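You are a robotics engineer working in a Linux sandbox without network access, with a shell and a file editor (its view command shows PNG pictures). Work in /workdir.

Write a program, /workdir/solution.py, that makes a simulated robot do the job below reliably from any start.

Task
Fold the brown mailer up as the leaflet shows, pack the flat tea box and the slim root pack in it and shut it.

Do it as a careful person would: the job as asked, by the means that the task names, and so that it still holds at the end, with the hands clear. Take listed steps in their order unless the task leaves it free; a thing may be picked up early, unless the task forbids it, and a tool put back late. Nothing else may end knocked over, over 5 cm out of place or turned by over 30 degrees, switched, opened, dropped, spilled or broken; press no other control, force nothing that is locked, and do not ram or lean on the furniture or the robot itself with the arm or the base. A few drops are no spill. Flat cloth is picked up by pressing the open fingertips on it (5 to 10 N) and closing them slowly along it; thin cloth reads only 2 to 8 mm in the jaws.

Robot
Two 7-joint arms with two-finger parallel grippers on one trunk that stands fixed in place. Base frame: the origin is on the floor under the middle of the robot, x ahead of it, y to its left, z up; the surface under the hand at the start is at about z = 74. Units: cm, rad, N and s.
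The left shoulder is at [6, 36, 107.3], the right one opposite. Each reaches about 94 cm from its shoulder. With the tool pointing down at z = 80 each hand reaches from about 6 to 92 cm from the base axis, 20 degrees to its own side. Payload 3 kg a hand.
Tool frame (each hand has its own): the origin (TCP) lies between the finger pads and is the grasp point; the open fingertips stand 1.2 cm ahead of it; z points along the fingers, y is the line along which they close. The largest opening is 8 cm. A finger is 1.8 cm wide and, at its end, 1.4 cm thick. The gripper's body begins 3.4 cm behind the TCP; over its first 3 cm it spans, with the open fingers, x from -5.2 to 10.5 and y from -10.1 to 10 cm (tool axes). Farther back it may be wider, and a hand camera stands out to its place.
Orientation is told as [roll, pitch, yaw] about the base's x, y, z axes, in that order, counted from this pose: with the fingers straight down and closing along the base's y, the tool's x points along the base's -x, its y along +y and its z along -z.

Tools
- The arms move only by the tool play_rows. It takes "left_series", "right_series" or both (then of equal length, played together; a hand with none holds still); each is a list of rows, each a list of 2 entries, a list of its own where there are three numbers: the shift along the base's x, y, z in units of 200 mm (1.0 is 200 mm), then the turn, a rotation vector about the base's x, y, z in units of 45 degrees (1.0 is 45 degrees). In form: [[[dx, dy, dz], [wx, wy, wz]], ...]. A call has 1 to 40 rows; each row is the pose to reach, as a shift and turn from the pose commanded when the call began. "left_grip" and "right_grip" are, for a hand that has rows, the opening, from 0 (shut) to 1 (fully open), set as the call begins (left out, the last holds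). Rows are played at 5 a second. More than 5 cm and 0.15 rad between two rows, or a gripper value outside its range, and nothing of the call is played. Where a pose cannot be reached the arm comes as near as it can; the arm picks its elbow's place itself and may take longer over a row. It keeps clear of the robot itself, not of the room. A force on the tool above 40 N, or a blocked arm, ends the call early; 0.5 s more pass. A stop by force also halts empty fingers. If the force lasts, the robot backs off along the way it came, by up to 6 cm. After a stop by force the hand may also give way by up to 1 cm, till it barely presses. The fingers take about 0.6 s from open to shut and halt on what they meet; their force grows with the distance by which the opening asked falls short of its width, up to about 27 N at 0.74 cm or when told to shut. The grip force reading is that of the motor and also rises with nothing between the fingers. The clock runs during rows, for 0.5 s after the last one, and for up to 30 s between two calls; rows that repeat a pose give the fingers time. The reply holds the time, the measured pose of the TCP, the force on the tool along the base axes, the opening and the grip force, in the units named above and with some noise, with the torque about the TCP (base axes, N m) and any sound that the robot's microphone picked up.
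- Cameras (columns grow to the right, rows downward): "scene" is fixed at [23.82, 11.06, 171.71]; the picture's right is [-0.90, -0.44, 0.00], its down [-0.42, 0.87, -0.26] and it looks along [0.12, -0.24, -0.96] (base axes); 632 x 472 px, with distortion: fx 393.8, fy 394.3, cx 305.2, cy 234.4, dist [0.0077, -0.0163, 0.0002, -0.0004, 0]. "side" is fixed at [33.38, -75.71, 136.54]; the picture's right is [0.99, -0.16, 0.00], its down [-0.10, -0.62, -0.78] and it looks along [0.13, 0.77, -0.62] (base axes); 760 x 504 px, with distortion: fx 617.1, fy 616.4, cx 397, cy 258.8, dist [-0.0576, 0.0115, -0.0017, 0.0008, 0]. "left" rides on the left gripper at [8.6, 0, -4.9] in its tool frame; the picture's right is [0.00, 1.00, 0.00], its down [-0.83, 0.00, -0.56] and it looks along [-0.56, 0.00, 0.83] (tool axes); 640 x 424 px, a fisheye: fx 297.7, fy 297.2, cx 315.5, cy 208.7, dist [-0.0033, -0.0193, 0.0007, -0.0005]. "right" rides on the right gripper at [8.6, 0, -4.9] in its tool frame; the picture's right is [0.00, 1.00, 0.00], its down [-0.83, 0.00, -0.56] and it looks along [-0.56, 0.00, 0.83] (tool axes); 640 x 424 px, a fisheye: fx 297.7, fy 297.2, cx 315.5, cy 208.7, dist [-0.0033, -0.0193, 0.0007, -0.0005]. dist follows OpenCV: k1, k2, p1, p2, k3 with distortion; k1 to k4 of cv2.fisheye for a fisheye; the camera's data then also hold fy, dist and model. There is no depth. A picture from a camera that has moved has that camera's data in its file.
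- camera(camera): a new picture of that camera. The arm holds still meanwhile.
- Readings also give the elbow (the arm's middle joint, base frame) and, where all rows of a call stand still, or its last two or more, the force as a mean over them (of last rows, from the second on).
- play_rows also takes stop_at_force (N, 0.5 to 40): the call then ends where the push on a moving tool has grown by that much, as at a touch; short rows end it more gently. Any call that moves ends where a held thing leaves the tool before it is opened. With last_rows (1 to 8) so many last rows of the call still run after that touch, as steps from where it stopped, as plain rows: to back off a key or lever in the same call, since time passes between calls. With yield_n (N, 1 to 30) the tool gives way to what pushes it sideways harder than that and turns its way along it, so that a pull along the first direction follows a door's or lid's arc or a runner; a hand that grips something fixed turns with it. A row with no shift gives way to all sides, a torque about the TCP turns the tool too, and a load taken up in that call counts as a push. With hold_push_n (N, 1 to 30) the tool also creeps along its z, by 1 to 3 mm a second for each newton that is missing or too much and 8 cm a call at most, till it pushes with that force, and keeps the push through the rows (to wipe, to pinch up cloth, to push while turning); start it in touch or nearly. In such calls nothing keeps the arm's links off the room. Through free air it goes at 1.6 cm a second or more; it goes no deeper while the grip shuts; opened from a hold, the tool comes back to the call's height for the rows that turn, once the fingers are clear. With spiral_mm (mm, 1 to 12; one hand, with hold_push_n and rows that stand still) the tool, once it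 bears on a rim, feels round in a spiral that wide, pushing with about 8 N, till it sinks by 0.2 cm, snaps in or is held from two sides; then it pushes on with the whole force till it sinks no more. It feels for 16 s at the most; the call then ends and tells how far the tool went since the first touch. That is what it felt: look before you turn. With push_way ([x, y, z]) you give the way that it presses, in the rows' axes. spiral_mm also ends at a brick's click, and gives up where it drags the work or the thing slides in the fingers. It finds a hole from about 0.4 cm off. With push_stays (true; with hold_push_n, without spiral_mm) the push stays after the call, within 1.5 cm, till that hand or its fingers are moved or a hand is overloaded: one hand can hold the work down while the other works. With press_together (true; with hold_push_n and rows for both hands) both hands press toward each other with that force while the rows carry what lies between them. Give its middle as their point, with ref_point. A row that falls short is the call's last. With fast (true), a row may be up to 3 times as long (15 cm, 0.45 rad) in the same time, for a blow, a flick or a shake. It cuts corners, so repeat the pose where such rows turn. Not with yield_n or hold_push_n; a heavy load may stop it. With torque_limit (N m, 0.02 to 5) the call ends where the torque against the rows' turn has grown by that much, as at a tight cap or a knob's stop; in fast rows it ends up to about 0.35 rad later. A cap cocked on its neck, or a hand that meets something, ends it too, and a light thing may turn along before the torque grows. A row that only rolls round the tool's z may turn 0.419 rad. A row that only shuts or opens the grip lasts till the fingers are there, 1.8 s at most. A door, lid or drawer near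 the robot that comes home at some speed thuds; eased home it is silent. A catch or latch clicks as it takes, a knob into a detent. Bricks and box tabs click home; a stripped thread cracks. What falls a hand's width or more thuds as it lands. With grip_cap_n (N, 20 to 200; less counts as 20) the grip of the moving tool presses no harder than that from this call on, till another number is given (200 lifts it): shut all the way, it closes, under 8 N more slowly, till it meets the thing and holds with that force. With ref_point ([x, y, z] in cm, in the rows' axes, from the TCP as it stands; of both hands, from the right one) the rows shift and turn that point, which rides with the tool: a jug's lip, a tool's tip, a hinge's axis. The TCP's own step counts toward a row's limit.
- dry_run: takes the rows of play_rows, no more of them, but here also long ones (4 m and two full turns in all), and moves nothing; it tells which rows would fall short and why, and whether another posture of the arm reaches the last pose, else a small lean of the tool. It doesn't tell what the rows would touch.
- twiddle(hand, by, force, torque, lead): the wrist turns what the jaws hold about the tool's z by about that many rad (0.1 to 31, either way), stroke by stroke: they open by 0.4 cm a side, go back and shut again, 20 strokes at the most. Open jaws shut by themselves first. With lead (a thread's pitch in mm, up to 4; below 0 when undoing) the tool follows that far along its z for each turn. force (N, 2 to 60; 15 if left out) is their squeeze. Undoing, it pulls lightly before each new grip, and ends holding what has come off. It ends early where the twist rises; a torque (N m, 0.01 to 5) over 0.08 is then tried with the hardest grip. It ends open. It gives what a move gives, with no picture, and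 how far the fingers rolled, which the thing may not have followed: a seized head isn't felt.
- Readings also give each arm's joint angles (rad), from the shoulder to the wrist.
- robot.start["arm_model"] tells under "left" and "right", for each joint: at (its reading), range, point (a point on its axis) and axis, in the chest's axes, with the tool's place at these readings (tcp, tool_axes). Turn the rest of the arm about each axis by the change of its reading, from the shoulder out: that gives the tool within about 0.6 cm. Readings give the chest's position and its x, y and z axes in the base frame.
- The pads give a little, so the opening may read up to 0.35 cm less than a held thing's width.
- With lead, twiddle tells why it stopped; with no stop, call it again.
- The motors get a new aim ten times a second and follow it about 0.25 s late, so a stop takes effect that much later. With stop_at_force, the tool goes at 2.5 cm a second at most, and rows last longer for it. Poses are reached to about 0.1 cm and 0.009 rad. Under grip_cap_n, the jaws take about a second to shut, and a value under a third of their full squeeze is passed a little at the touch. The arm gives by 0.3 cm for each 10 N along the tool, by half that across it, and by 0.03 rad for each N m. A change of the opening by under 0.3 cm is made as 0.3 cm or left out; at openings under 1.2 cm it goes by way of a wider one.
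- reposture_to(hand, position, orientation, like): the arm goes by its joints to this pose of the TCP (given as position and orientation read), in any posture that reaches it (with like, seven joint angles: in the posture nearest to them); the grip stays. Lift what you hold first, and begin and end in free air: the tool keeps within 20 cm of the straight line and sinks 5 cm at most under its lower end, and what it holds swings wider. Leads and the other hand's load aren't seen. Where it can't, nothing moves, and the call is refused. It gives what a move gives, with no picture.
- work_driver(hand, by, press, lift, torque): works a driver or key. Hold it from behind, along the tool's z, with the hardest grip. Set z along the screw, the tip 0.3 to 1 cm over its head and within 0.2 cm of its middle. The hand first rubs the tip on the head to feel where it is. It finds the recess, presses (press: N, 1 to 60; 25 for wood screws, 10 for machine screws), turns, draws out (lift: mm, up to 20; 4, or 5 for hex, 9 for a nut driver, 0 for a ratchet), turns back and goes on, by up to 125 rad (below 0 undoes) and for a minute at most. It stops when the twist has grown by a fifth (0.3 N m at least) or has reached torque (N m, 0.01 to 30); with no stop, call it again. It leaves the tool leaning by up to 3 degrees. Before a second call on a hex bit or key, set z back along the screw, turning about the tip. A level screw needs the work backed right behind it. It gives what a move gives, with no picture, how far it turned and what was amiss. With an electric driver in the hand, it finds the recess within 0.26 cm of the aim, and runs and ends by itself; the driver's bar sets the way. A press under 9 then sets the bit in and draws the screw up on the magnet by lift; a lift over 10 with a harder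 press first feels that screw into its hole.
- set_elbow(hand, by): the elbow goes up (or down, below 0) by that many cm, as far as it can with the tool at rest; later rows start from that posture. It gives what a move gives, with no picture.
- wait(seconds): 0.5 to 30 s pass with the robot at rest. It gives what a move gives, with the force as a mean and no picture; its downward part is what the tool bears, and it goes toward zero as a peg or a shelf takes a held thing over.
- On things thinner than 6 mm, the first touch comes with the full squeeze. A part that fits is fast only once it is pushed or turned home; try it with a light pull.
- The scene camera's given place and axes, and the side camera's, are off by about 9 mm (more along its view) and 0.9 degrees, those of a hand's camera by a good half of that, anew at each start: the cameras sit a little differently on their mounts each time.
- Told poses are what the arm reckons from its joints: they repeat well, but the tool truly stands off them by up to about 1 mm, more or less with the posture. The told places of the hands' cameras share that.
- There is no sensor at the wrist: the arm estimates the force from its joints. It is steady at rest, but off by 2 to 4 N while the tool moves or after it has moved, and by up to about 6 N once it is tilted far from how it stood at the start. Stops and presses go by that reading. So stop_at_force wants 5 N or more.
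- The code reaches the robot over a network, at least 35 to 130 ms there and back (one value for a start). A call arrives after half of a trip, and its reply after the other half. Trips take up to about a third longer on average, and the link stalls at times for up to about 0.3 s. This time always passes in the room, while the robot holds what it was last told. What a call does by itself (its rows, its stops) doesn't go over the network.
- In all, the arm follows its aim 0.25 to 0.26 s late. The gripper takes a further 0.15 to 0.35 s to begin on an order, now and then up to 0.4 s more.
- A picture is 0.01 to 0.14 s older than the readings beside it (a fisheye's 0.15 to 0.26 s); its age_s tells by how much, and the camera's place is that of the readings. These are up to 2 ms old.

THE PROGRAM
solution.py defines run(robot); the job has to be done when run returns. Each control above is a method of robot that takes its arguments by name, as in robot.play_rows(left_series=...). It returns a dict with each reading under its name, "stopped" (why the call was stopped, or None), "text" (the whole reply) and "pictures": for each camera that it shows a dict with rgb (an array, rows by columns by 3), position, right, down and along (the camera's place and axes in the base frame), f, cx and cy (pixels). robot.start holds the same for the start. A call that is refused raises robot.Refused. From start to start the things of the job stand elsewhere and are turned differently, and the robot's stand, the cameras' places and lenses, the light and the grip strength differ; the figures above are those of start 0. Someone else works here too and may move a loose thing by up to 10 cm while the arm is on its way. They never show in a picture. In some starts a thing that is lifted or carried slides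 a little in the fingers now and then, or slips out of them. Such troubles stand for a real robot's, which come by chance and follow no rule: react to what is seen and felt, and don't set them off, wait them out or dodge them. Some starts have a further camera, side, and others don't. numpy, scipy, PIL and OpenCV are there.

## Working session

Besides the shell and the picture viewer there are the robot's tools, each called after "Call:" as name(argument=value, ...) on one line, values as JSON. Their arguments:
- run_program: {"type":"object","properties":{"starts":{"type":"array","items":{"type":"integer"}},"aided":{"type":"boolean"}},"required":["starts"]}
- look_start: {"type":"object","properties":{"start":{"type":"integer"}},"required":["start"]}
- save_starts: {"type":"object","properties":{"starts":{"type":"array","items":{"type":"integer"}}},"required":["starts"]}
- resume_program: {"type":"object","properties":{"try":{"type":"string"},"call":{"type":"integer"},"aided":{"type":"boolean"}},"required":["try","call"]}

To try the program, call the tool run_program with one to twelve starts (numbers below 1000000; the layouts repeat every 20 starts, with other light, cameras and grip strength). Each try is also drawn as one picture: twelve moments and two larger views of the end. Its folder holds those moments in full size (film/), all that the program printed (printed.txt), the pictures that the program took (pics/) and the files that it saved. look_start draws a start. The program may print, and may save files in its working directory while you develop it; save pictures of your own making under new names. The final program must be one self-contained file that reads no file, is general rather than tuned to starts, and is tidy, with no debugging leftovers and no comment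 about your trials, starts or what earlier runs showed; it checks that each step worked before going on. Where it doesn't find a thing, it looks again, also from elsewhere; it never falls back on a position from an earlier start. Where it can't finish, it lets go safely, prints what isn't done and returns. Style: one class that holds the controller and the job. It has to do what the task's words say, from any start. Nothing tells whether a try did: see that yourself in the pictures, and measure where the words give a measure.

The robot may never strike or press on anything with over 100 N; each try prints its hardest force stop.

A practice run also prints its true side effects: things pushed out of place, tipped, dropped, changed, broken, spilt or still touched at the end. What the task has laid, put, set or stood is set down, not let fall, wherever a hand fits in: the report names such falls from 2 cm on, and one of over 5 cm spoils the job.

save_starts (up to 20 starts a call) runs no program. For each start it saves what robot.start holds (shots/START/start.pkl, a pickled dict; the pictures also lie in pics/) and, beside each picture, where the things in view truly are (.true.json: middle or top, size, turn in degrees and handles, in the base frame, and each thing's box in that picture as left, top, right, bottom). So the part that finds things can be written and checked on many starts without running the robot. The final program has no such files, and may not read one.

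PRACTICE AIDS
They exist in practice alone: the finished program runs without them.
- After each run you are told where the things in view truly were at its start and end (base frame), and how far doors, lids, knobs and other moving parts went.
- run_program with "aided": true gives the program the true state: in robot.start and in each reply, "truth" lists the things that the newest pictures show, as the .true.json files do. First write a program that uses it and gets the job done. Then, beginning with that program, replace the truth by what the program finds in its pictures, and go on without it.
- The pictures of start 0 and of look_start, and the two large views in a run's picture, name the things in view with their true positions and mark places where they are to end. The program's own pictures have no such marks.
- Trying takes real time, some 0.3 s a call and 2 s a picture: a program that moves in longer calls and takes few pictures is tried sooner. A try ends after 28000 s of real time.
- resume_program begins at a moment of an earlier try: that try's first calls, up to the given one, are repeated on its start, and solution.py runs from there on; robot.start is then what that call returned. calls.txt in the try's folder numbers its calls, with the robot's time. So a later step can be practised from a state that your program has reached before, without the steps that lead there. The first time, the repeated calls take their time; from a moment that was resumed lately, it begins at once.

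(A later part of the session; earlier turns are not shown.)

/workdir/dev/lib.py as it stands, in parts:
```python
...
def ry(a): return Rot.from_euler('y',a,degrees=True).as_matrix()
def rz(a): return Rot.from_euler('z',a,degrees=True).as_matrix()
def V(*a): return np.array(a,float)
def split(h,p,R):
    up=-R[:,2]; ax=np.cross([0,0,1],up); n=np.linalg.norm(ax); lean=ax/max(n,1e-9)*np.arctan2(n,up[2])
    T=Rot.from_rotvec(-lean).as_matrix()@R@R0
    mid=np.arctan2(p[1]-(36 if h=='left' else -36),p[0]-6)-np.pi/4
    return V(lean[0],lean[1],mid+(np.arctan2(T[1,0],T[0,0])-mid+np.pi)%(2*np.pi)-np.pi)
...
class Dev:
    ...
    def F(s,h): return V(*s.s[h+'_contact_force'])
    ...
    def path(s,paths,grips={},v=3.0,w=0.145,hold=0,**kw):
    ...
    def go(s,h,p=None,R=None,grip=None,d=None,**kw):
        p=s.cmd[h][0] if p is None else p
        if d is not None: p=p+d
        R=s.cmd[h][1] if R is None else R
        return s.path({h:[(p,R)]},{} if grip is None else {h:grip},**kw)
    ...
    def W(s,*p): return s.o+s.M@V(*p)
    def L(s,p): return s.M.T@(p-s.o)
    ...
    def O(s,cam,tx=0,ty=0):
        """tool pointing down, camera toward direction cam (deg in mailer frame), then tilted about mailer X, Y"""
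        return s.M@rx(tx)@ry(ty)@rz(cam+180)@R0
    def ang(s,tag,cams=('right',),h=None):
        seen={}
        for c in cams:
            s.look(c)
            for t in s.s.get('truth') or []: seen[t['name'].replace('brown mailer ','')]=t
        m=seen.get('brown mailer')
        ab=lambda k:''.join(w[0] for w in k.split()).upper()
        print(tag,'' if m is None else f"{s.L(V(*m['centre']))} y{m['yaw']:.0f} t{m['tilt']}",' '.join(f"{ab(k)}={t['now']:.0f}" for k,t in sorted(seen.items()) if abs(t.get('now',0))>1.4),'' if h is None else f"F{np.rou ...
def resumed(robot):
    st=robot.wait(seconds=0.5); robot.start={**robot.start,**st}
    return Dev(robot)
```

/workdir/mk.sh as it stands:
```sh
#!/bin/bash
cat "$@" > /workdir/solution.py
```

Call:
resume_program(try="030_start5", call=74, aided=true)

```text
start 5: the program ran to its end; ended at 181 s after 32 calls; force stops 2, the hardest at 65 N; side effects: parcel front is still touched; picture: runs/031_start5/film.png
truly, at the start (base frame, cm): brown mailer middle [53.1, -9.5, 74.1], turned -103.0 degrees; flat tea box middle [56.3, -37.3, 74.8], turned 169.0 degrees; brown mailer inside top [53.5, -9.6, 74.3], turned -103.0 degrees; slim root pack middle [55.3, 18.7, 74.8], turned -57.0 degrees; brown mailer left inner wall middle [56.9, 7.0, 74.1], turned to -0.0 degrees (shut 90.0, open 0.0); brown mailer left wall top middle [56.2, 4.0, 74.1], turned to -0.0 degrees (shut 90.0, open 0.0); brown mailer right inner wall middle [49.2, -26.1, 74.1], turned to -0.0 degrees (shut 90.0, open 0.0); brown mailer right wall top middle [49.9, -23.1, 74.1], turned to -0.0 degrees (shut 90.0, open 0.0); brown mailer right outer wall middle [50.7, -20.0, 74.1], turned to -0.0 degrees (shut 90.0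, open 0.0); brown mailer left outer wall middle [55.5, 0.9, 74.1], turned to -0.0 degrees (shut 90.0, open 0.0); brown mailer right back ear middle [58.1, -20.4, 74.1], turned to 0.0 degrees (shut 90.0, open 0.0); brown mailer left front ear middle [48.1, 1.4, 74.1], turned to -0.0 degrees (shut 90.0, open 0.0); brown mailer left back ear middle [62.4, -1.9, 74.1], turned to 0.0 degrees (shut 90.0, open 0.0); brown mailer right front ear middle [43.8, -17.1, 74.1], turned to -0.0 degrees (shut 90.0, open 0.0); brown mailer right lid wing middle [65.5, -21.4, 74.1], turned to 0.0 degrees (shut 90.0, open 0.0); brown mailer left lid wing middle [69.5, -4.3, 74.1], turned to 0.0 degrees (shut 90.0, open 0.0)
truly, at the end (base frame, cm): brown mailer middle [46.3, -8.4, 74.4], turned -89.0 degrees; flat tea box middle [56.3, -37.3, 74.8], turned 169.0 degrees; brown mailer inside top [46.7, -8.3, 74.5], turned -89.0 degrees; slim root pack middle [55.3, 18.7, 74.8], turned -57.0 degrees; brown mailer right inner wall middle [46.6, -25.3, 74.6], turned to 1.1 degrees (shut 90.0, open 0.0); brown mailer right wall top middle [46.6, -22.2, 74.5], turned to 1.2 degrees (shut 90.0, open 0.0); brown mailer left front ear middle [41.4, 1.1, 76.9], turned to -1.3 degrees (shut 90.0, open 0.0); brown mailer front wall middle [41.6, -8.4, 77.2], turned to 87.8 degrees (shut 90.0, open 0.0); brown mailer right outer wall middle [46.5, -19.0, 74.5], turned to -1.8 degrees (shut 90.0, open 0.0); brown mailer right back ear middle [50.4, -17.1, 77.5], turned to 44.7 degrees (shut 90.0, open 0.0); brown mailer left outer wall middle [46.1, 2.3, 74.2], turned to 1.3 degrees (shut 90.0, open 0.0); brown mailer right front ear middle [43.7, -15.8, 77.3], turned to 92.1 degrees (shut 90.0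, open 0.0); brown mailer right lid wing middle [56.9, -16.8, 79.5], turned to -6.8 degrees (shut 90.0, open 0.0); brown mailer left wall top middle [46.0, 5.5, 74.2], turned to 0.1 degrees (shut 90.0, open 0.0); brown mailer back wall middle [51.6, -8.2, 77.1], turned to 76.8 degrees (shut 90.0, open 0.0); brown mailer left back ear middle [51.7, 1.3, 76.7], turned to -8.9 degrees (shut 90.0, open 0.0)
truly, parts that move: brown mailer left inner wall turns from 90 (shut) to 0 (open) degrees: -0 at the start, -0 to -0 on the way, -0 at the end; brown mailer left wall top turns from 90 (shut) to 0 (open) degrees: -0 at the start, -0 to 0.1 on the way, 0.1 at the end; brown mailer right inner wall turns from 90 (shut) to 0 (open) degrees: -0 at the start, -0 to 2.6 on the way, 1.1 at the end; brown mailer right wall top turns from 90 (shut) to 0 (open) degrees: -0 at the start, -0 to 6 on the way, 1.2 at the end; brown mailer right outer wall turns from 90 (shut) to 0 (open) degrees: -0 at the start, -11.8 to 1 on the way, -1.8 at the end; brown mailer left outer wall turns from 90 (shut) to 0 (open) degrees: -0 at the start, -0 to 3.3 on the way, 1.3 at the end; brown mailer right back ear turns from 90 (shut) to 0 (open) degrees: 0 at the start, -21.9 to 44.7 on the way, 44.7 at the end; brown mailer left front ear turns from 90 (shut) to 0 (open) degrees: -0 at the start, -1.3 to -0 on the way, -1.3 at the end
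   >> 138.6 ['stopped in row 3 (left hand): the force on the tool passed its limit at 65 N (the readings are from after the ']
A [0.3 0.1 0.2] y-90 t1 BW=75 FW=87 LBE=-9 L=-76 RBE=-9 
e90 [0.2 0.1 0.2] y-90 t1 BW=75 FW=87 LBE=-9 RBE=-9 RFE=91 F[ 3. -0.  2.]
e145 [0.3 0.  0.2] y-90 t1 BW=75 FW=87 LBE=-9 RBE=-9 RFE=157 F[-1.  3.  0.]
rest [0.3 0.1 0.2] y-90 t1 BW=74 FW=87 LBE=-9 RBE=-9 RFE=92 
   short right 1.74
e90 [-0.7 -0.4  0.6] y-89 t3 BW=123 FW=90 LBE=-9 LOW=3 RBE=20 RFE=92 RIW=3 RLW=-20 ROW=-12 RWT=6 F[34. 18.  3.]
   >> 173.1 ['stopped in row 2 (right hand): the force on the tool passed its limit at 50 N (the readings are from after the']
e145 [-0.9 -0.5  0.4] y-90 t2 BW=108 FW=89 LBE=-9 LOW=2 RBE=26 RFE=92 RIW=2 RLW=-9 ROW=-7 RWT=3 F[5. 3. 5.]
rest [-0.8 -0.3  0.4] y-89 t1 BW=77 FW=88 LBE=-9 RBE=45 RFE=92 RLW=-7 ROW=-2
```

```bash
cd /workdir && sed -n 74,110p runs/031_start5/calls.txt | tr '\n' ';'; ls runs/031_start5/pics | grep png | tr '\n' ' '; cat > dev/mont.py <<'E'
import sys,glob
from PIL import Image
run=glob.glob('/workdir/runs/'+sys.argv[1]+'*')[0]; ims=[]
for a in sys.argv[2:]:
    n,*c=a.split(':'); im=Image.open(sorted(glob.glob(f'{run}/pics/*{n}*.png')+glob.glob(f'{run}/film/{n}*.png')+glob.glob(f'{run}/{n}*.png'))[0]).convert('RGB')
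    if c: im=im.crop(tuple(map(int,c[0].split(','))))
    k=400/im.height; ims.append(im.resize((int(im.width*k),400),Image.LANCZOS))
n=3 if len(ims) in (3,5,6,9) else 2; w=max(i.width for i in ims)
M=Image.new('RGB',(w*min(n,len(ims)),400*((len(ims)+n-1)//n)))
for i,im in enumerate(ims): M.paste(im,(i%n*w,i//n*400))
M.save('/workdir/v/m.png')
E
```

```text
74 127.9 s play_rows;75 129.0 s wait;76 134.5 s play_rows;77 135.8 s play_rows;78 137.2 s play_rows;79 138.6 s play_rows;80 140.7 s play_rows;81 146.1 s play_rows;82 147.9 s play_rows;83 148.0 s camera;84 148.2 s camera;85 153.6 s play_rows;86 154.8 s play_rows;87 155.0 s camera;88 155.1 s camera;89 158.1 s play_rows;90 162.7 s wait;91 162.9 s camera;92 163.0 s camera;93 165.2 s play_rows;94 165.4 s camera;95 165.5 s camera;96 170.9 s play_rows;97 172.0 s play_rows;98 172.1 s camera;99 172.2 s camera;100 173.1 s play_rows;101 177.7 s wait;102 177.8 s camera;103 178.0 s camera;104 180.4 s play_rows;105 180.5 s camera;106 180.7 s camera;109_scene.png 110_side.png 113_right.png 114_side.png 118_right.png 119_side.png 121_right.png 122_side.png 126_right.png 127_side.png 130_right.png 131_side.png 134_right.png 135_side.png 
```

```bash
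cd /workdir && python3 dev/mont.py 031 110_side 118_right 126_right 127_side
```

```text
(no output)
```

View /workdir/v/m.png

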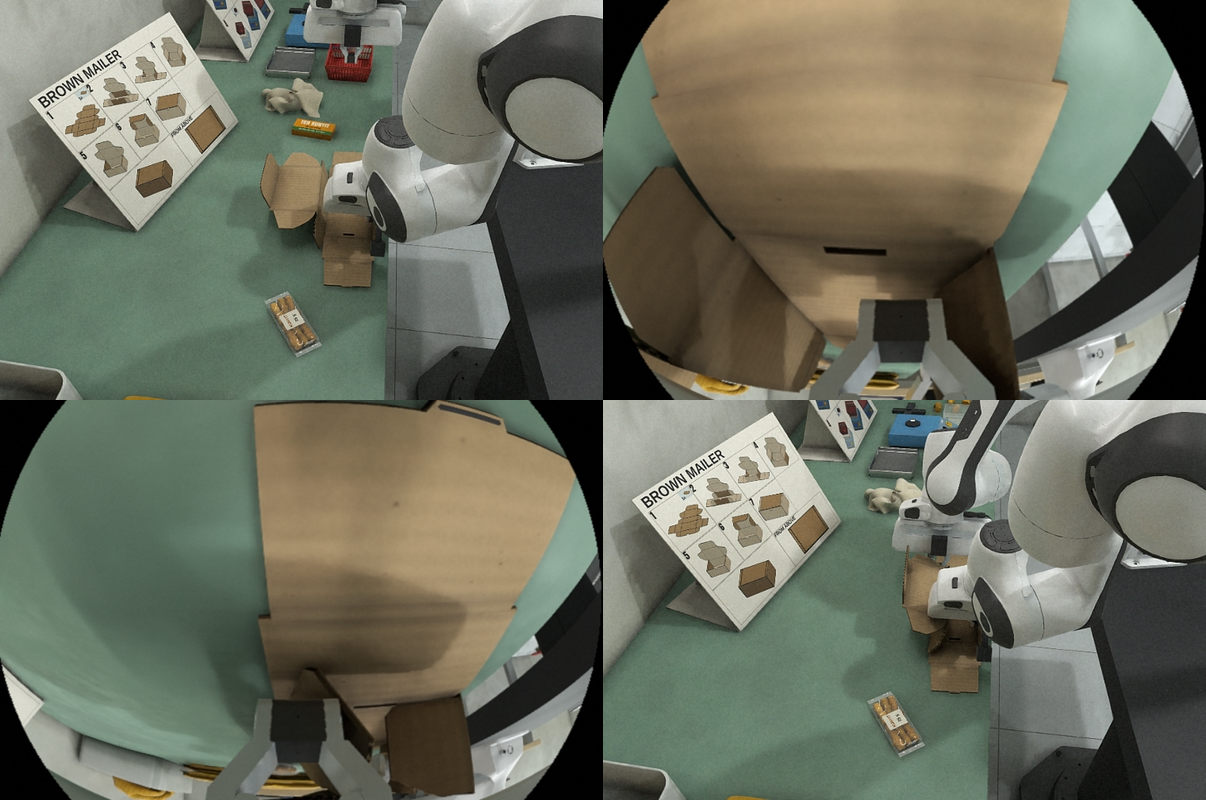

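```bash
cd /workdir && cat > dev/ops.py <<'E'
def cs(a): return np.cos(np.radians(a)),np.sin(np.radians(a))
class Ops:
    def __init__(s,d): s.d=d
    def fw(s,f,side=-1,x=4.5,lean=20,r=3.9):
        d=s.d; c,n=cs(f)
        return d.W(side*x,-4.66-r*c,.15+r*n),d.O(0 if side>0 else 180,90-f,side*lean)
    def ear(s,e,w,side=1,z=1.9,lean=28):
        d=s.d; R=d.O(0 if side>0 else 180,0,side*lean); c,n=cs(e)
        r=np.interp(e,[0,45,90,140],[3.2,2.4,2.5,3.3]); k=.15+1.4*abs(c)
        y=4.66+(.05 if w<0 else .4)
        return d.W(side*(7.48+r*c+k*n),w*(y-r*n+k*c),z)-1.22*R[:,2]+.9*R[:,0],R
    def inner(s,x,z,lam,g,side=1):
        d=s.d; R=d.O(-90,0,side*lam); c,n=cs(lam); k=g/2+1.4
        return d.W(side*(x+k*c),0,z-k*n)-1.22*R[:,2],R
    def outer(s,x,z,lam,g,side=1):
        d=s.d; R=d.O(-90,0,side*lam); c,n=cs(lam); k=-g/2
        return d.W(side*(x+k*c),0,z-k*n)-1.22*R[:,2],R
E
cat > dev/e16.py <<'E'
def run(robot):
    d=resumed(robot); W=d.W; O=d.O; k=Ops(d)
    d.M=rz(180); d.o=V(48.6,-1.2,74)
    d.path({'left':[k.fw(79)]},v=2); d.go('left',grip=0,hold=4)
    P=[]
    for a in np.linspace(180,270,10):
        d.M=rz(a); d.o=V(48.6-(a-180)/90*2,-1.2-(a-180)/90*8,74); P.append(k.fw(88))
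    d.path({'left':P},w=0.1,hold=1); d.ang('A',('scene','side'))
    for w in (-1,1):
        ear=lambda e:k.ear(e,w)
        p,R=ear(0); p=p+d.M@V(0,w*1.6,0); q=p+d.M@V(3,0,0)
        d.path({'right':[(q+V(0,0,9),R),(q,R),(p,R)]+[ear(e) for e in range(0,46,15)]},v=2,hold=1); d.ang('e45',('right','side'),'right')
        d.path({'right':[ear(e) for e in range(45,136,10)]},hold=2); robot.wait(seconds=4); d.ang('e135',('right','side'),'right')
        d.path({'right':[ear(e) for e in (120,105,90,70)]+[(ear(70)[0]+d.M@V(3,0,0),R)]},hold=2); d.ang('rest',('right','side'))
    d.path({'right':[(W(20,0,14),R),k.inner(23,10,30,0),k.inner(23,3.6,30,0)]})
    p,R=k.fw(90); c=W(-7.84,0,0); Q=d.M@ry(-13)@d.M.T
    d.path({'left':[(c+Q@(p-c),Q@R)]},hold=2); d.ang('roll',('right','side')); print(d.L(V(*d.T['right inner wall']['centre'])))
    d.path({'right':[k.inner(17,3.6,30,0)]})
    d.path({'right':[k.inner(16,5.5,30,0)],'left':[k.fw(90)]},hold=1); d.ang('s',('right','side'))
    d.path({'right':[k.inner(14.5,6.5,33,0)]},hold=1)
    d.path({'right':[k.inner(13,7.5,35,3.5)]},{'right':3.5},hold=3); d.ang('open',('right','side'))
    d.path({'right':[k.inner(11,8.2,35,3.5),k.inner(9,8.1,35,3.5)]},v=.7,hold=1); d.ang('p1',('right','side'))
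    d.path({'right':[k.outer(10,4.8,35,3.5)]},v=.7,hold=1); d.ang('p2',('right','side'),'right')
    d.path({'right':[k.outer(8.3,4.6,35,3.5)]},v=.7,hold=1); d.ang('p3',('right','side'),'right')
    d.path({'right':[k.outer(8.1,3.5,15,3.5)]},v=.5,hold=1); d.ang('p4',('right','side'),'right')
    d.path({'right':[k.outer(8.1,1.9,0,3.5)]},v=.5,hold=1); d.ang('p5',('right','side'),'right')
    for g in (2.7,2,1.4,.6):
        d.path({'right':[k.outer(8.1,1.9,0,max(g,1))]},{'right':g},hold=2); d.ang(f'g{g}',('right','side'),'right')
    print(d.s['right_width'])
    d.go('right',grip=3.5,hold=3); d.go('right',d=V(0,0,8)); d.ang('done',('right','side'))
E
./mk.sh dev/lib.py dev/ops.py dev/e16.py
```

```text
(no output)
```

Call:
resume_program(try="031_start5", call=78, aided=true)

```text
start 5: the program ran to its end; ended at 212 s after 70 calls; force stops 4, the hardest at 52 N; side effects: parcel front is still touched; picture: runs/032_start5/film.png
truly, at the start (base frame, cm): brown mailer middle [53.1, -9.5, 74.1], turned -103.0 degrees; flat tea box middle [56.3, -37.3, 74.8], turned 169.0 degrees; brown mailer inside top [53.5, -9.6, 74.3], turned -103.0 degrees; slim root pack middle [55.3, 18.7, 74.8], turned -57.0 degrees; brown mailer left inner wall middle [56.9, 7.0, 74.1], turned to -0.0 degrees (shut 90.0, open 0.0); brown mailer left wall top middle [56.2, 4.0, 74.1], turned to -0.0 degrees (shut 90.0, open 0.0); brown mailer right inner wall middle [49.2, -26.1, 74.1], turned to -0.0 degrees (shut 90.0, open 0.0); brown mailer right wall top middle [49.9, -23.1, 74.1], turned to -0.0 degrees (shut 90.0, open 0.0); brown mailer right outer wall middle [50.7, -20.0, 74.1], turned to -0.0 degrees (shut 90.0, open 0.0); brown mailer left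 outer wall middle [55.5, 0.9, 74.1], turned to -0.0 degrees (shut 90.0, open 0.0); brown mailer right back ear middle [58.1, -20.4, 74.1], turned to 0.0 degrees (shut 90.0, open 0.0); brown mailer left front ear middle [48.1, 1.4, 74.1], turned to -0.0 degrees (shut 90.0, open 0.0); brown mailer left back ear middle [62.4, -1.9, 74.1], turned to 0.0 degrees (shut 90.0, open 0.0); brown mailer right front ear middle [43.8, -17.1, 74.1], turned to -0.0 degrees (shut 90.0, open 0.0); brown mailer right lid wing middle [65.5, -21.4, 74.1], turned to 0.0 degrees (shut 90.0, open 0.0); brown mailer left lid wing middle [69.5, -4.3, 74.1], turned to 0.0 degrees (shut 90.0, open 0.0)
truly, at the end (base frame, cm): brown mailer middle [46.8, -9.0, 74.2], turned -89.0 degrees; flat tea box middle [56.3, -37.3, 74.8], turned 169.0 degrees; brown mailer inside top [47.2, -9.0, 74.4], turned -89.0 degrees; slim root pack middle [55.3, 18.7, 74.8], turned -57.0 degrees; brown mailer front wall middle [42.1, -9.1, 77.1], turned to 89.7 degrees (shut 90.0, open 0.0); brown mailer right inner wall middle [46.9, -18.3, 80.3], turned to 58.8 degrees (shut 90.0, open 0.0); brown mailer left front ear middle [41.9, 0.4, 77.0], turned to -1.4 degrees (shut 90.0, open 0.0); brown mailer right wall top middle [46.9, -20.8, 78.6], turned to 46.2 degrees (shut 90.0, open 0.0); brown mailer right front ear middle [44.2, -16.7, 76.9], turned to 85.0 degrees (shut 90.0, open 0.0); brown mailer left outer wall middle [46.6, 1.7, 74.4], turned to 0.7 degrees (shut 90.0, open 0.0); brown mailer right back ear middle [51.1, -17.4, 77.4], turned to 63.3 degrees (shut 90.0, open 0.0); brown mailer right outer wall middle [46.9, -18.8, 76.2], turned to 46.7 degrees (shut 90.0, open 0.0); brown mailer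 left wall top middle [46.6, 4.9, 74.5], turned to 1.1 degrees (shut 90.0, open 0.0); brown mailer back wall middle [52.7, -9.0, 76.8], turned to 63.2 degrees (shut 90.0, open 0.0); brown mailer left back ear middle [52.8, 0.5, 76.6], turned to -8.9 degrees (shut 90.0, open 0.0); brown mailer right lid wing middle [58.5, -17.5, 78.3], turned to -21.2 degrees (shut 90.0, open 0.0)
truly, parts that move: brown mailer left inner wall turns from 90 (shut) to 0 (open) degrees: -0 at the start, -0 to 0.1 on the way, 0.1 at the end; brown mailer left wall top turns from 90 (shut) to 0 (open) degrees: -0 at the start, -0 to 4.1 on the way, 1.1 at the end; brown mailer right inner wall turns from 90 (shut) to 0 (open) degrees: -0 at the start, -0 to 110.1 on the way, 58.8 at the end; brown mailer right wall top turns from 90 (shut) to 0 (open) degrees: -0 at the start, -0 to 86.2 on the way, 46.2 at the end; brown mailer right outer wall turns from 90 (shut) to 0 (open) degrees: -0 at the start, -1.9 to 90 on the way, 46.7 at the end; brown mailer left outer wall turns from 90 (shut) to 0 (open) degrees: -0 at the start, -0 to 3.5 on the way, 0.7 at the end; brown mailer right back ear turns from 90 (shut) to 0 (open) degrees: 0 at the start, -8.9 to 99.4 on the way, 63.3 at the end; brown mailer left front ear turns from 90 (shut) to 0 (open) degrees: -0 at the start, -1.4 to -0 on the way, -1.4 at the end
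A [0.  0.  0.2] y-90 t0 BW=75 FW=88 LBE=-9 L=-76 RBE=-9 
e45 [0.  0.  0.2] y-90 t0 BW=74 FW=88 LBE=-9 RBE=-9 RFE=41 F[ 2. -1.  2.]
e135 [0.  0.  0.2] y-90 t0 BW=74 FW=88 LBE=-9 RBE=-9 RFE=132 F[2. 1. 1.]
rest [0.1 0.  0.2] y-90 t0 BW=74 FW=88 LBE=-9 RBE=-9 RFE=77 
e45 [ 0.  -0.1  0.2] y-90 t0 BW=82 FW=88 LBE=-9 RBE=40 RFE=76 F[2. 1. 2.]
e135 [-0.5  0.1  0.6] y-88 t3 BW=93 FW=90 LBE=-9 LOW=2 RBE=99 RFE=76 RLW=-44 ROW=-2 F[12.  6.  2.]
rest [0.1 0.  0.3] y-90 t1 BW=79 FW=88 LBE=-9 LOW=2 RBE=56 RFE=76 RLW=-21 ROW=-2 
roll [-0.6 -0.   1.6] y-90 t7 BW=78 FW=90 LBE=-9 LOW=4 LWT=4 RBE=56 RFE=76 ROW=-2 
[16.3  0.1  3.6]
s [-0.2  0.1  0.2] y-89 t1 BW=76 FW=90 LBE=-9 RBE=56 RFE=77 RIW=14 ROW=18 RWT=25 
open [-0.1  0.1  0.2] y-89 t0 BW=74 FW=88 LBE=-9 RBE=57 RFE=79 RIW=14 RLW=-21 ROW=28 RWT=49 
p1 [-0.1  0.1  0.2] y-89 t0 BW=66 FW=90 LBE=-9 RBE=65 RFE=85 RIW=13 RLW=-21 ROW=46 RWT=69 
p2 [-0.2  0.1  0.2] y-89 t0 BW=63 FW=90 LBE=-9 RBE=75 RFE=87 RIW=11 RLW=-21 ROW=64 RWT=76 F[ 6. -0. 12.]
p3 [-0.2  0.1  0.2] y-89 t1 BW=63 FW=90 LBE=-9 RBE=84 RFE=88 RIW=8 RLW=-21 ROW=81 RWT=62 F[ 7. -6. 32.]
   >> 199.6 ['stopped in row 2 (right hand): the force on the tool passed its limit at 46 N (the readings are from after the']
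p4 [-0.1  0.1  0.2] y-89 t1 BW=63 FW=90 LBE=-9 RBE=85 RFE=89 RIW=8 RLW=-21 ROW=81 RWT=64 F[ 1. -0.  7.]
   >> 201.8 ['stopped in row 5 (right hand): the force on the tool passed its limit at 47 N (the readings are from after the']
p5 [-0.2  0.1  0.2] y-89 t0 BW=63 FW=90 LBE=-9 RBE=83 RFE=88 RIW=9 RLW=-21 ROW=79 RWT=75 F[0. 0. 5.]
   >> 203.1 ['stopped in row 2 (right hand): the force on the tool passed its limit at 40 N (the readings are from after the']
g2.7 [-0.2  0.1  0.2] y-89 t1 BW=63 FW=90 LBE=-9 RBE=82 RFE=88 RIW=10 RLW=-21 ROW=77 RWT=80 F[ 1. -1.  7.]
   >> 204.5 ['stopped in row 3 (right hand): the force on the tool passed its limit at 52 N (the readings are from after the']
g2 [-0.2  0.2  0.2] y-89 t1 BW=63 FW=90 LBE=-9 RBE=85 RFE=89 RIW=8 RLW=-21 ROW=82 RWT=86 F[ 0. -1.  8.]
g1.4 [-0.   0.1  0.2] y-90 t1 BW=63 FW=90 LBE=-9 RBE=89 RFE=89 RIW=97 RLW=-21 ROW=89 RWT=75 F[-3.  1.  9.]
g0.6 [-0.   0.1  0.2] y-90 t1 BW=63 FW=90 LBE=-9 RBE=89 RFE=89 RIW=110 RLW=-21 ROW=90 RWT=70 F[-2.  1.  8.]
0.91
done [-0.2  0.2  0.2] y-89 t1 BW=63 FW=90 LBE=-9 RBE=63 RFE=85 RIW=59 RLW=-21 ROW=47 RWT=46
```

```bash
cd /workdir && ls runs/032_start5/pics | grep png | tr '\n' ' '; sed -n 79,150p runs/032_start5/calls.txt | grep -v camera | tr '\n' ';' | sed 's/ s play_rows//g'
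```

```text
110_scene.png 111_side.png 113_right.png 114_side.png 118_right.png 119_side.png 121_right.png 122_side.png 125_right.png 126_side.png 129_right.png 130_side.png 133_right.png 134_side.png 137_right.png 138_side.png 142_right.png 143_side.png 146_right.png 147_side.png 149_right.png 150_side.png 152_right.png 153_side.png 155_right.png 156_side.png 159_right.png 160_side.png 162_right.png 163_side.png 165_right.png 166_side.png 168_right.png 169_side.png 171_right.png 172_side.png 174_right.png 175_side.png 179_right.png 180_side.png 79 138.3 s wait;80 139.7;81 141.8;82 147.3;83 149.1;86 154.2;89 157.6;90 162.2 s wait;93 164.5;96 169.4;99 172.7;100 177.3 s wait;103 179.6;106 185.3;107 186.7;110 188.0;111 189.3;114 190.6;115 192.0;118 194.5;121 196.6;124 198.3;127 199.6;130 201.8;133 203.1;136 204.5;139 206.2;142 207.7;145 210.3;146 211.5;
```

```bash
cd /workdir && python3 dev/mont.py 032 146_right:110,0,530,424 149_right:110,0,530,424 155_right:110,0,530,424 162_right:110,0,530,424 174_right:110,0,530,424 179_right:110,0,530,424
```

```text
(no output)
```

View /workdir/v/m.png

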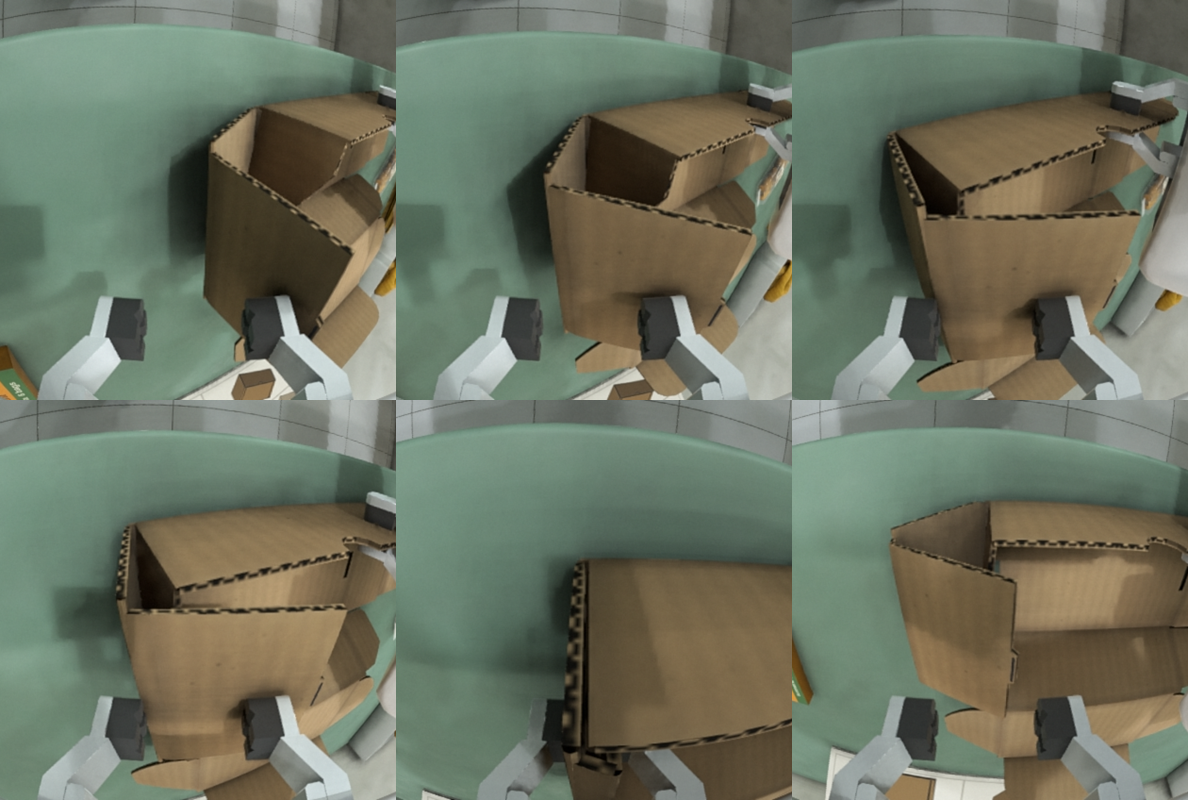

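```bash
cd /workdir
python3 - <<'E'
s=open('dev/ops.py').read()
s=s.replace("def ear(s,e,w,side=1,z=1.9,lean=28):\n        d=s.d;","def ear(s,e,w,side=1,z=2.0):\n        lean=np.interp(e,[35,60,90],[28,15,5]); d=s.d;").replace("[3.2,2.4,2.5,3.3]","[3.2,2.7,2.8,3.3]")
open('dev/ops.py','w').write(s)
E
cat > dev/e17.py <<'E'
def run(robot):
    d=resumed(robot); W=d.W; O=d.O; k=Ops(d)
    d.M=rz(270); d.o=V(46.6,-9.2,74)
    for w in (1,):
        ear=lambda e:k.ear(e,w)
        p,R=ear(0); p=p+d.M@V(0,w*1.6,0); q=p+d.M@V(3,0,0)
        d.path({'right':[(q+V(0,0,9),R),(q,R),(p,R)]+[ear(e) for e in range(0,61,15)]},v=2,hold=1); d.ang('e60',('right','side'),'right')
        d.path({'right':[ear(e) for e in range(70,141,10)]},hold=2); robot.wait(seconds=4); d.ang('e140',('right','side'),'right')
        d.path({'right':[ear(e) for e in (120,105,90,70)]+[(ear(70)[0]+d.M@V(3,0,0),R)]},hold=2); d.ang('rest',('right','side'))
    d.path({'right':[(W(20,0,14),R),k.inner(23,10,30,0),k.inner(23,3.6,30,0)]})
    p,R=k.fw(90); c=W(-7.84,0,0); Q=d.M@ry(-15)@d.M.T
    d.path({'left':[(c+Q@(p-c),Q@R)]},hold=2)
    d.path({'right':[k.inner(17,3.6,30,0)]})
    d.path({'right':[k.inner(15.8,5,30,0)],'left':[k.fw(90)]})
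    d.path({'right':[k.inner(14.8,5.6,35,0)]},hold=1)
    d.path({'right':[k.inner(13.4,6.4,35,3.5)]},{'right':3.5},hold=3); d.ang('open',('right','side'))
    d.path({'right':[k.inner(11.6,6.9,35,3.5),k.inner(9.3,7.2,35,3.5)]},v=.7,hold=1); d.ang('d',('right','side'))
    d.path({'right':[k.inner(6.5,7.3,35,3.5)]},v=.7,hold=1); d.ang('e',('right','side'),'right')
    d.path({'right':[k.outer(8.2,4.2,35,3.5)]},v=.7,hold=1); d.ang('f',('right','side'),'right')
    d.path({'right':[k.outer(8.1,3.3,15,3.5),k.outer(8.1,1.9,0,3.5)]},v=.5,hold=1); d.ang('p5',('right','side'),'right')
    for g in (2,1.4,.6,0):
        d.path({'right':[k.outer(8.1,1.9,0,max(g,1))]},{'right':g},hold=3); d.ang(f'g{g}',('right','side'),'right')
    print(d.s['right_width'])
    d.go('right',grip=3.5,hold=3); d.ang('done',('right','side'))
E
./mk.sh dev/lib.py dev/ops.py dev/e17.py
```

```text
(no output)
```

Call:
resume_program(try="032_start5", call=93, aided=true)

```text
start 5: the program ran to its end; ended at 213 s after 46 calls; force stops 0; side effects: parcel front is still touched; parcel right inner is still touched; picture: runs/033_start5/film.png
truly, at the start (base frame, cm): brown mailer middle [53.1, -9.5, 74.1], turned -103.0 degrees; flat tea box middle [56.3, -37.3, 74.8], turned 169.0 degrees; brown mailer inside top [53.5, -9.6, 74.3], turned -103.0 degrees; slim root pack middle [55.3, 18.7, 74.8], turned -57.0 degrees; brown mailer left inner wall middle [56.9, 7.0, 74.1], turned to -0.0 degrees (shut 90.0, open 0.0); brown mailer left wall top middle [56.2, 4.0, 74.1], turned to -0.0 degrees (shut 90.0, open 0.0); brown mailer right inner wall middle [49.2, -26.1, 74.1], turned to -0.0 degrees (shut 90.0, open 0.0); brown mailer right wall top middle [49.9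, -23.1, 74.1], turned to -0.0 degrees (shut 90.0, open 0.0); brown mailer right outer wall middle [50.7, -20.0, 74.1], turned to -0.0 degrees (shut 90.0, open 0.0); brown mailer left outer wall middle [55.5, 0.9, 74.1], turned to -0.0 degrees (shut 90.0, open 0.0); brown mailer right back ear middle [58.1, -20.4, 74.1], turned to 0.0 degrees (shut 90.0, open 0.0); brown mailer left front ear middle [48.1, 1.4, 74.1], turned to -0.0 degrees (shut 90.0, open 0.0); brown mailer left back ear middle [62.4, -1.9, 74.1], turned to 0.0 degrees (shut 90.0, open 0.0); brown mailer right front ear middle [43.8, -17.1, 74.1], turned to -0.0 degrees (shut 90.0, open 0.0); brown mailer right lid wing middle [65.5, -21.4, 74.1], turned to 0.0 degrees (shut 90.0, open 0.0); brown mailer left lid wing middle [69.5, -4.3, 74.1], turned to 0.0 degrees (shut 90.0, open 0.0)
truly, at the end (base frame, cm): brown mailer middle [46.6, -9.1, 74.2], turned -90.0 degrees; flat tea box middle [56.3, -37.3, 74.8], turned 169.0 degrees; slim root pack middle [55.3, 18.7, 74.8], turned -57.0 degrees; brown mailer right outer wall middle [46.6, -17.0, 77.0], turned to 88.4 degrees (shut 90.0, open 0.0); brown mailer right inner wall middle [46.6, -15.5, 77.5], turned to 93.7 degrees (shut 90.0, open 0.0); brown mailer right front ear middle [43.9, -16.6, 76.9], turned to 89.2 degrees (shut 90.0, open 0.0); brown mailer right wall top middle [46.6, -16.8, 80.0], turned to 68.4 degrees (shut 90.0, open 0.0); brown mailer right back ear middle [50.2, -16.6, 77.3], turned to 88.8 degrees (shut 90.0, open 0.0); brown mailer front wall middle [41.9, -9.1, 77.0], turned to 89.6 degrees (shut 90.0, open 0.0); brown mailer left front ear middle [41.9, 0.4, 76.8], turned to -1.2 degrees (shut 90.0, open 0.0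); brown mailer left outer wall middle [46.6, 1.6, 74.2], turned to 0.7 degrees (shut 90.0, open 0.0); brown mailer back wall middle [52.2, -9.1, 76.9], turned to 71.0 degrees (shut 90.0, open 0.0); brown mailer right lid wing middle [57.5, -17.9, 78.9], turned to -1.5 degrees (shut 90.0, open 0.0); brown mailer left wall top middle [46.6, 4.8, 74.2], turned to 1.1 degrees (shut 90.0, open 0.0); brown mailer left back ear middle [52.4, 0.4, 76.6], turned to -8.9 degrees (shut 90.0, open 0.0); brown mailer lid middle [57.6, -9.1, 78.9], turned to -78.6 degrees (shut 90.0, open 0.0)
truly, parts that move: brown mailer left inner wall turns from 90 (shut) to 0 (open) degrees: -0 at the start, -0 to 0.2 on the way, 0.2 at the end; brown mailer left wall top turns from 90 (shut) to 0 (open) degrees: -0 at the start, -0 to 4.5 on the way, 1.1 at the end; brown mailer right inner wall turns from 90 (shut) to 0 (open) degrees: -0 at the start, -0 to 111.1 on the way, 93.7 at the end; brown mailer right wall top turns from 90 (shut) to 0 (open) degrees: -0 at the start, -0 to 89.2 on the way, 68.4 at the end; brown mailer right outer wall turns from 90 (shut) to 0 (open) degrees: -0 at the start, -0 to 90 on the way, 88.4 at the end; brown mailer left outer wall turns from 90 (shut) to 0 (open) degrees: -0 at the start, -0 to 3.5 on the way, 0.7 at the end; brown mailer right back ear turns from 90 (shut) to 0 (open) degrees: 0 at the start, -8.9 to 133.6 on the way, 88.8 at the end; brown mailer left front ear turns from 90 (shut) to 0 (open) degrees: -0 at the start, -1.4 to -0 on the way, -1.2 at the end
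e60 [-0.1 -0.   0.2] y-89 t0 BW=90 FW=88 LBE=-9 L=-85 RBE=56 RFE=76 RLW=-2 F[1. 0. 2.]
e140 [0.  0.  0.2] y-89 t0 BW=75 FW=88 LBE=-9 L=-80 RBE=134 RFE=76 RLW=-2 F[1. 1. 1.]
rest [0.  0.  0.2] y-90 t0 BW=72 FW=88 LBE=-9 RBE=77 RFE=76 RLW=-2 
open [-0.2  0.2  0.2] y-89 t1 BW=72 FW=89 LBE=-9 RBE=77 RFE=77 RIW=16 RLW=-2 ROW=20 RWT=53 
d [-0.1  0.2  0.2] y-89 t0 BW=72 FW=89 LBE=-9 RBE=77 RFE=83 RIW=14 RLW=-2 ROW=37 RWT=80 
e [-0.2  0.2  0.2] y-89 t0 BW=72 FW=89 LBE=-9 RBE=77 RFE=86 RIW=12 RLW=-2 ROW=57 RWT=81 F[ 7. -1. 11.]
f [-0.2  0.2  0.2] y-89 t0 BW=72 FW=89 LBE=-9 L=-79 RBE=87 RFE=89 RIW=10 RLW=-2 ROW=84 RWT=80 F[ 2. -0.  5.]
p5 [-0.1  0.1  0.2] y-89 t0 BW=71 FW=89 LBE=-9 L=-79 RBE=89 RFE=89 RIW=61 RLW=-2 ROW=88 RWT=89 F[-1. -1.  2.]
g2 [0.  0.  0.1] y-90 t0 BW=71 FW=89 LBE=-9 L=-79 RBE=89 RFE=89 RIW=81 RLW=-2 ROW=89 RWT=85 F[-4. -1.  2.]
g1.4 [0.  0.  0.1] y-90 t0 BW=71 FW=89 LBE=-9 L=-79 RBE=89 RFE=89 RIW=100 RLW=-2 ROW=89 RWT=73 F[-3. -1.  3.]
g0.6 [0.  0.  0.2] y-90 t0 BW=71 FW=89 LBE=-9 L=-79 RBE=90 RFE=90 RIW=111 RLW=-2 ROW=90 RWT=69 F[-3. -1.  3.]
g0 [0.  0.  0.2] y-90 t0 BW=71 FW=89 LBE=-9 L=-79 RBE=90 RFE=90 RIW=111 RLW=-2 ROW=90 RWT=69 F[-3. -4.  6.]
0.91
done [-0.1 -0.   0.2] y-90 t0 BW=71 FW=90 LBE=-9 L=-79 RBE=89 RFE=89 RIW=94 RLW=-2 ROW=88 RWT=68
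```

```bash
cd /workdir && cat > dev/calls.sh <<'E'
#!/bin/bash
sed -n "${2:-1},${3:-9999}p" /workdir/runs/$1*/calls.txt | grep -v camera | tr '\n' ';' | sed 's/ s play_rows//g'; echo
E
chmod +x dev/calls.sh; dev/calls.sh 033 94; python3 dev/mont.py 033 $(ls runs/033_start5/pics | grep right.png | sed -n '8p;9p;12p;13p' | sed 's/.png//')
cat > dev/e18.py <<'E'
def run(robot):
    d=resumed(robot); W=d.W; O=d.O; k=Ops(d)
    d.M=rz(270); d.o=V(46.6,-9.2,74)
    for z in (1.7,1.5,1.3,1.1,.9,.7):
        d.path({'right':[k.outer(8.05,z,0,1)]},hold=3); d.ang(f'z{z}',('right','side'),'right')
        if d.F('right')[2]>25: break
    d.go('right',grip=3.5,hold=3); d.ang('open',('right','side'))
    d.go('right',d=V(0,0,7)); d.ang('up',('right','side'))
E
./mk.sh dev/lib.py dev/ops.py dev/e18.py
```

```text
94 165.6 s wait;95 170.6;98 173.8;99 178.5 s wait;102 181.1;105 186.8;106 188.2;107 189.2;108 190.2;109 191.3;110 192.7;113 195.2;116 197.3;119 199.2;122 202.1;125 203.8;128 205.5;131 207.2;134 209.3;137 212.2;
```

View /workdir/v/m.png

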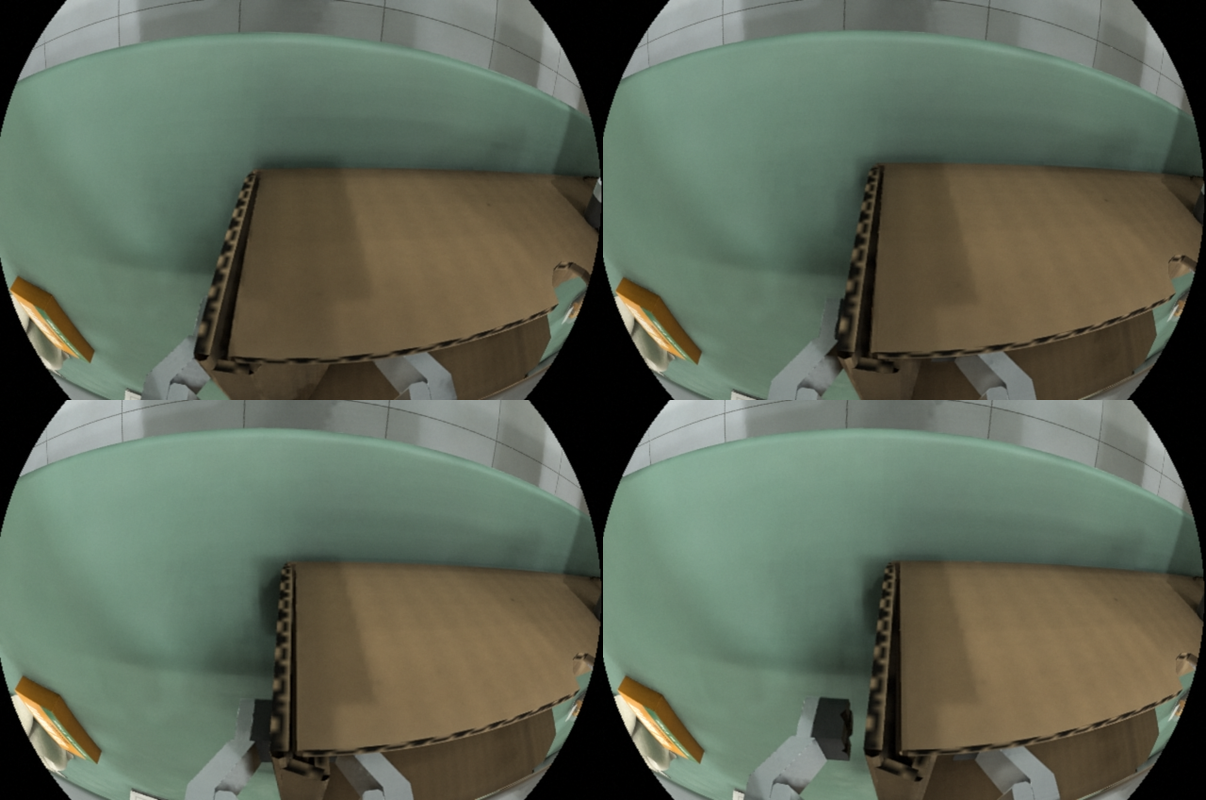

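Call:
resume_program(try="033_start5", call=131, aided=true)

```text
start 5: the program ran to its end; ended at 224 s after 25 calls; force stops 0; side effects: parcel front is still touched; picture: runs/034_start5/film.png
truly, at the start (base frame, cm): brown mailer middle [53.1, -9.5, 74.1], turned -103.0 degrees; flat tea box middle [56.3, -37.3, 74.8], turned 169.0 degrees; brown mailer inside top [53.5, -9.6, 74.3], turned -103.0 degrees; slim root pack middle [55.3, 18.7, 74.8], turned -57.0 degrees; brown mailer left inner wall middle [56.9, 7.0, 74.1], turned to -0.0 degrees (shut 90.0, open 0.0); brown mailer left wall top middle [56.2, 4.0, 74.1], turned to -0.0 degrees (shut 90.0, open 0.0); brown mailer right inner wall middle [49.2, -26.1, 74.1], turned to -0.0 degrees (shut 90.0, open 0.0); brown mailer right wall top middle [49.9, -23.1, 74.1], turned to -0.0 degrees (shut 90.0, open 0.0); brown mailer right outer wall middle [50.7, -20.0, 74.1], turned to -0.0 degrees (shut 90.0, open 0.0); brown mailer left outer wall middle [55.5, 0.9, 74.1], turned to -0.0 degrees (shut 90.0, open 0.0); brown mailer right back ear middle [58.1, -20.4, 74.1], turned to 0.0 degrees (shut 90.0, open 0.0); brown mailer left front ear middle [48.1, 1.4, 74.1], turned to -0.0 degrees (shut 90.0, open 0.0); brown mailer left back ear middle [62.4, -1.9, 74.1], turned to 0.0 degrees (shut 90.0, open 0.0); brown mailer right front ear middle [43.8, -17.1, 74.1], turned to -0.0 degrees (shut 90.0, open 0.0); brown mailer right lid wing middle [65.5, -21.4, 74.1], turned to 0.0 degrees (shut 90.0, open 0.0); brown mailer left lid wing middle [69.5, -4.3, 74.1], turned to 0.0 degrees (shut 90.0, open 0.0)
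truly, at the end (base frame, cm): brown mailer middle [46.6, -9.1, 74.2], turned -90.0 degrees; flat tea box middle [56.3, -37.3, 74.8], turned 169.0 degrees; brown mailer inside top [47.0, -9.1, 74.3], turned -90.0 degrees; slim root pack middle [55.3, 18.7, 74.8], turned -57.0 degrees; brown mailer right wall top middle [46.6, -16.6, 79.9], turned to 82.8 degrees (shut 90.0, open 0.0); brown mailer front wall middle [41.9, -9.1, 77.0], turned to 89.7 degrees (shut 90.0, open 0.0); brown mailer left front ear middle [41.9, 0.4, 76.8], turned to -1.2 degrees (shut 90.0, open 0.0); brown mailer right inner wall middle [46.6, -16.2, 77.2], turned to 96.4 degrees (shut 90.0, open 0.0); brown mailer right outer wall middle [46.6, -17.0, 77.0], turned to 89.5 degrees (shut 90.0, open 0.0); brown mailer right front ear middle [44.0, -16.6, 76.9], turned to 89.4 degrees (shut 90.0, open 0.0); brown mailer right back ear middle [50.2, -16.6, 77.4], turned to 89.2 degrees (shut 90.0, open 0.0); brown mailer left outer wall middle [46.6, 1.6, 74.2], turned to 0.7 degrees (shut 90.0, open 0.0); brown mailer left wall top middle [46.6, 4.8, 74.2], turned to 1.1 degrees (shut 90.0, open 0.0); brown mailer back wall middle [52.2, -9.1, 76.9], turned to 71.0 degrees (shut 90.0, open 0.0); brown mailer right lid wing middle [57.5, -17.8, 78.9], turned to -1.5 degrees (shut 90.0, open 0.0); brown mailer left back ear middle [52.4, 0.4, 76.6], turned to -8.9 degrees (shut 90.0, open 0.0)
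truly, parts that move: brown mailer left inner wall turns from 90 (shut) to 0 (open) degrees: -0 at the start, -0 to 0.2 on the way, 0.2 at the end; brown mailer left wall top turns from 90 (shut) to 0 (open) degrees: -0 at the start, -0 to 4.5 on the way, 1.1 at the end; brown mailer right inner wall turns from 90 (shut) to 0 (open) degrees: -0 at the start, -0 to 111 on the way, 96.4 at the end; brown mailer right wall top turns from 90 (shut) to 0 (open) degrees: -0 at the start, -0 to 89.2 on the way, 82.8 at the end; brown mailer right outer wall turns from 90 (shut) to 0 (open) degrees: -0 at the start, -0 to 90 on the way, 89.5 at the end; brown mailer left outer wall turns from 90 (shut) to 0 (open) degrees: -0 at the start, -0 to 3.5 on the way, 0.7 at the end; brown mailer right back ear turns from 90 (shut) to 0 (open) degrees: 0 at the start, -8.9 to 133.6 on the way, 89.2 at the end; brown mailer left front ear turns from 90 (shut) to 0 (open) degrees: -0 at the start, -1.4 to -0 on the way, -1.2 at the end
z1.7 [0.  0.  0.2] y-90 t0 BW=71 FW=89 LBE=-9 RBE=90 RFE=90 RIW=111 RLW=-2 ROW=90 RWT=69 F[-4. -2. 11.]
z1.5 [0.  0.  0.2] y-90 t0 BW=71 FW=89 LBE=-9 RBE=89 RFE=89 RIW=110 RLW=-2 ROW=90 RWT=70 F[-4. -4. 16.]
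z1.3 [0.  0.  0.2] y-90 t0 BW=71 FW=89 LBE=-9 RBE=89 RFE=89 RIW=105 RLW=-2 ROW=90 RWT=75 F[-3. -5. 20.]
   >> 214.8 ['heard: click']
z1.1 [0.  0.  0.2] y-90 t0 BW=71 FW=89 LBE=-9 RBE=89 RFE=89 RIW=99 RLW=-2 ROW=90 RWT=82 F[-3. -5. 22.]
z0.9 [0.  0.  0.2] y-90 t0 BW=71 FW=89 LBE=-9 RBE=89 RFE=89 RIW=98 RLW=-2 ROW=90 RWT=83 F[-4. -5. 24.]
z0.7 [0.  0.  0.2] y-90 t0 BW=71 FW=89 LBE=-9 RBE=89 RFE=89 RIW=97 RLW=-2 ROW=90 RWT=84 F[-3. -6. 28.]
open [-0.1 -0.   0.2] y-90 t0 BW=71 FW=90 LBE=-9 RBE=89 RFE=89 RIW=96 RLW=-2 ROW=90 RWT=83 
up [-0.1 -0.   0.2] y-90 t0 BW=71 FW=90 LBE=-9 RBE=89 RFE=89 RIW=96 RLW=-2 ROW=90 RWT=83
```

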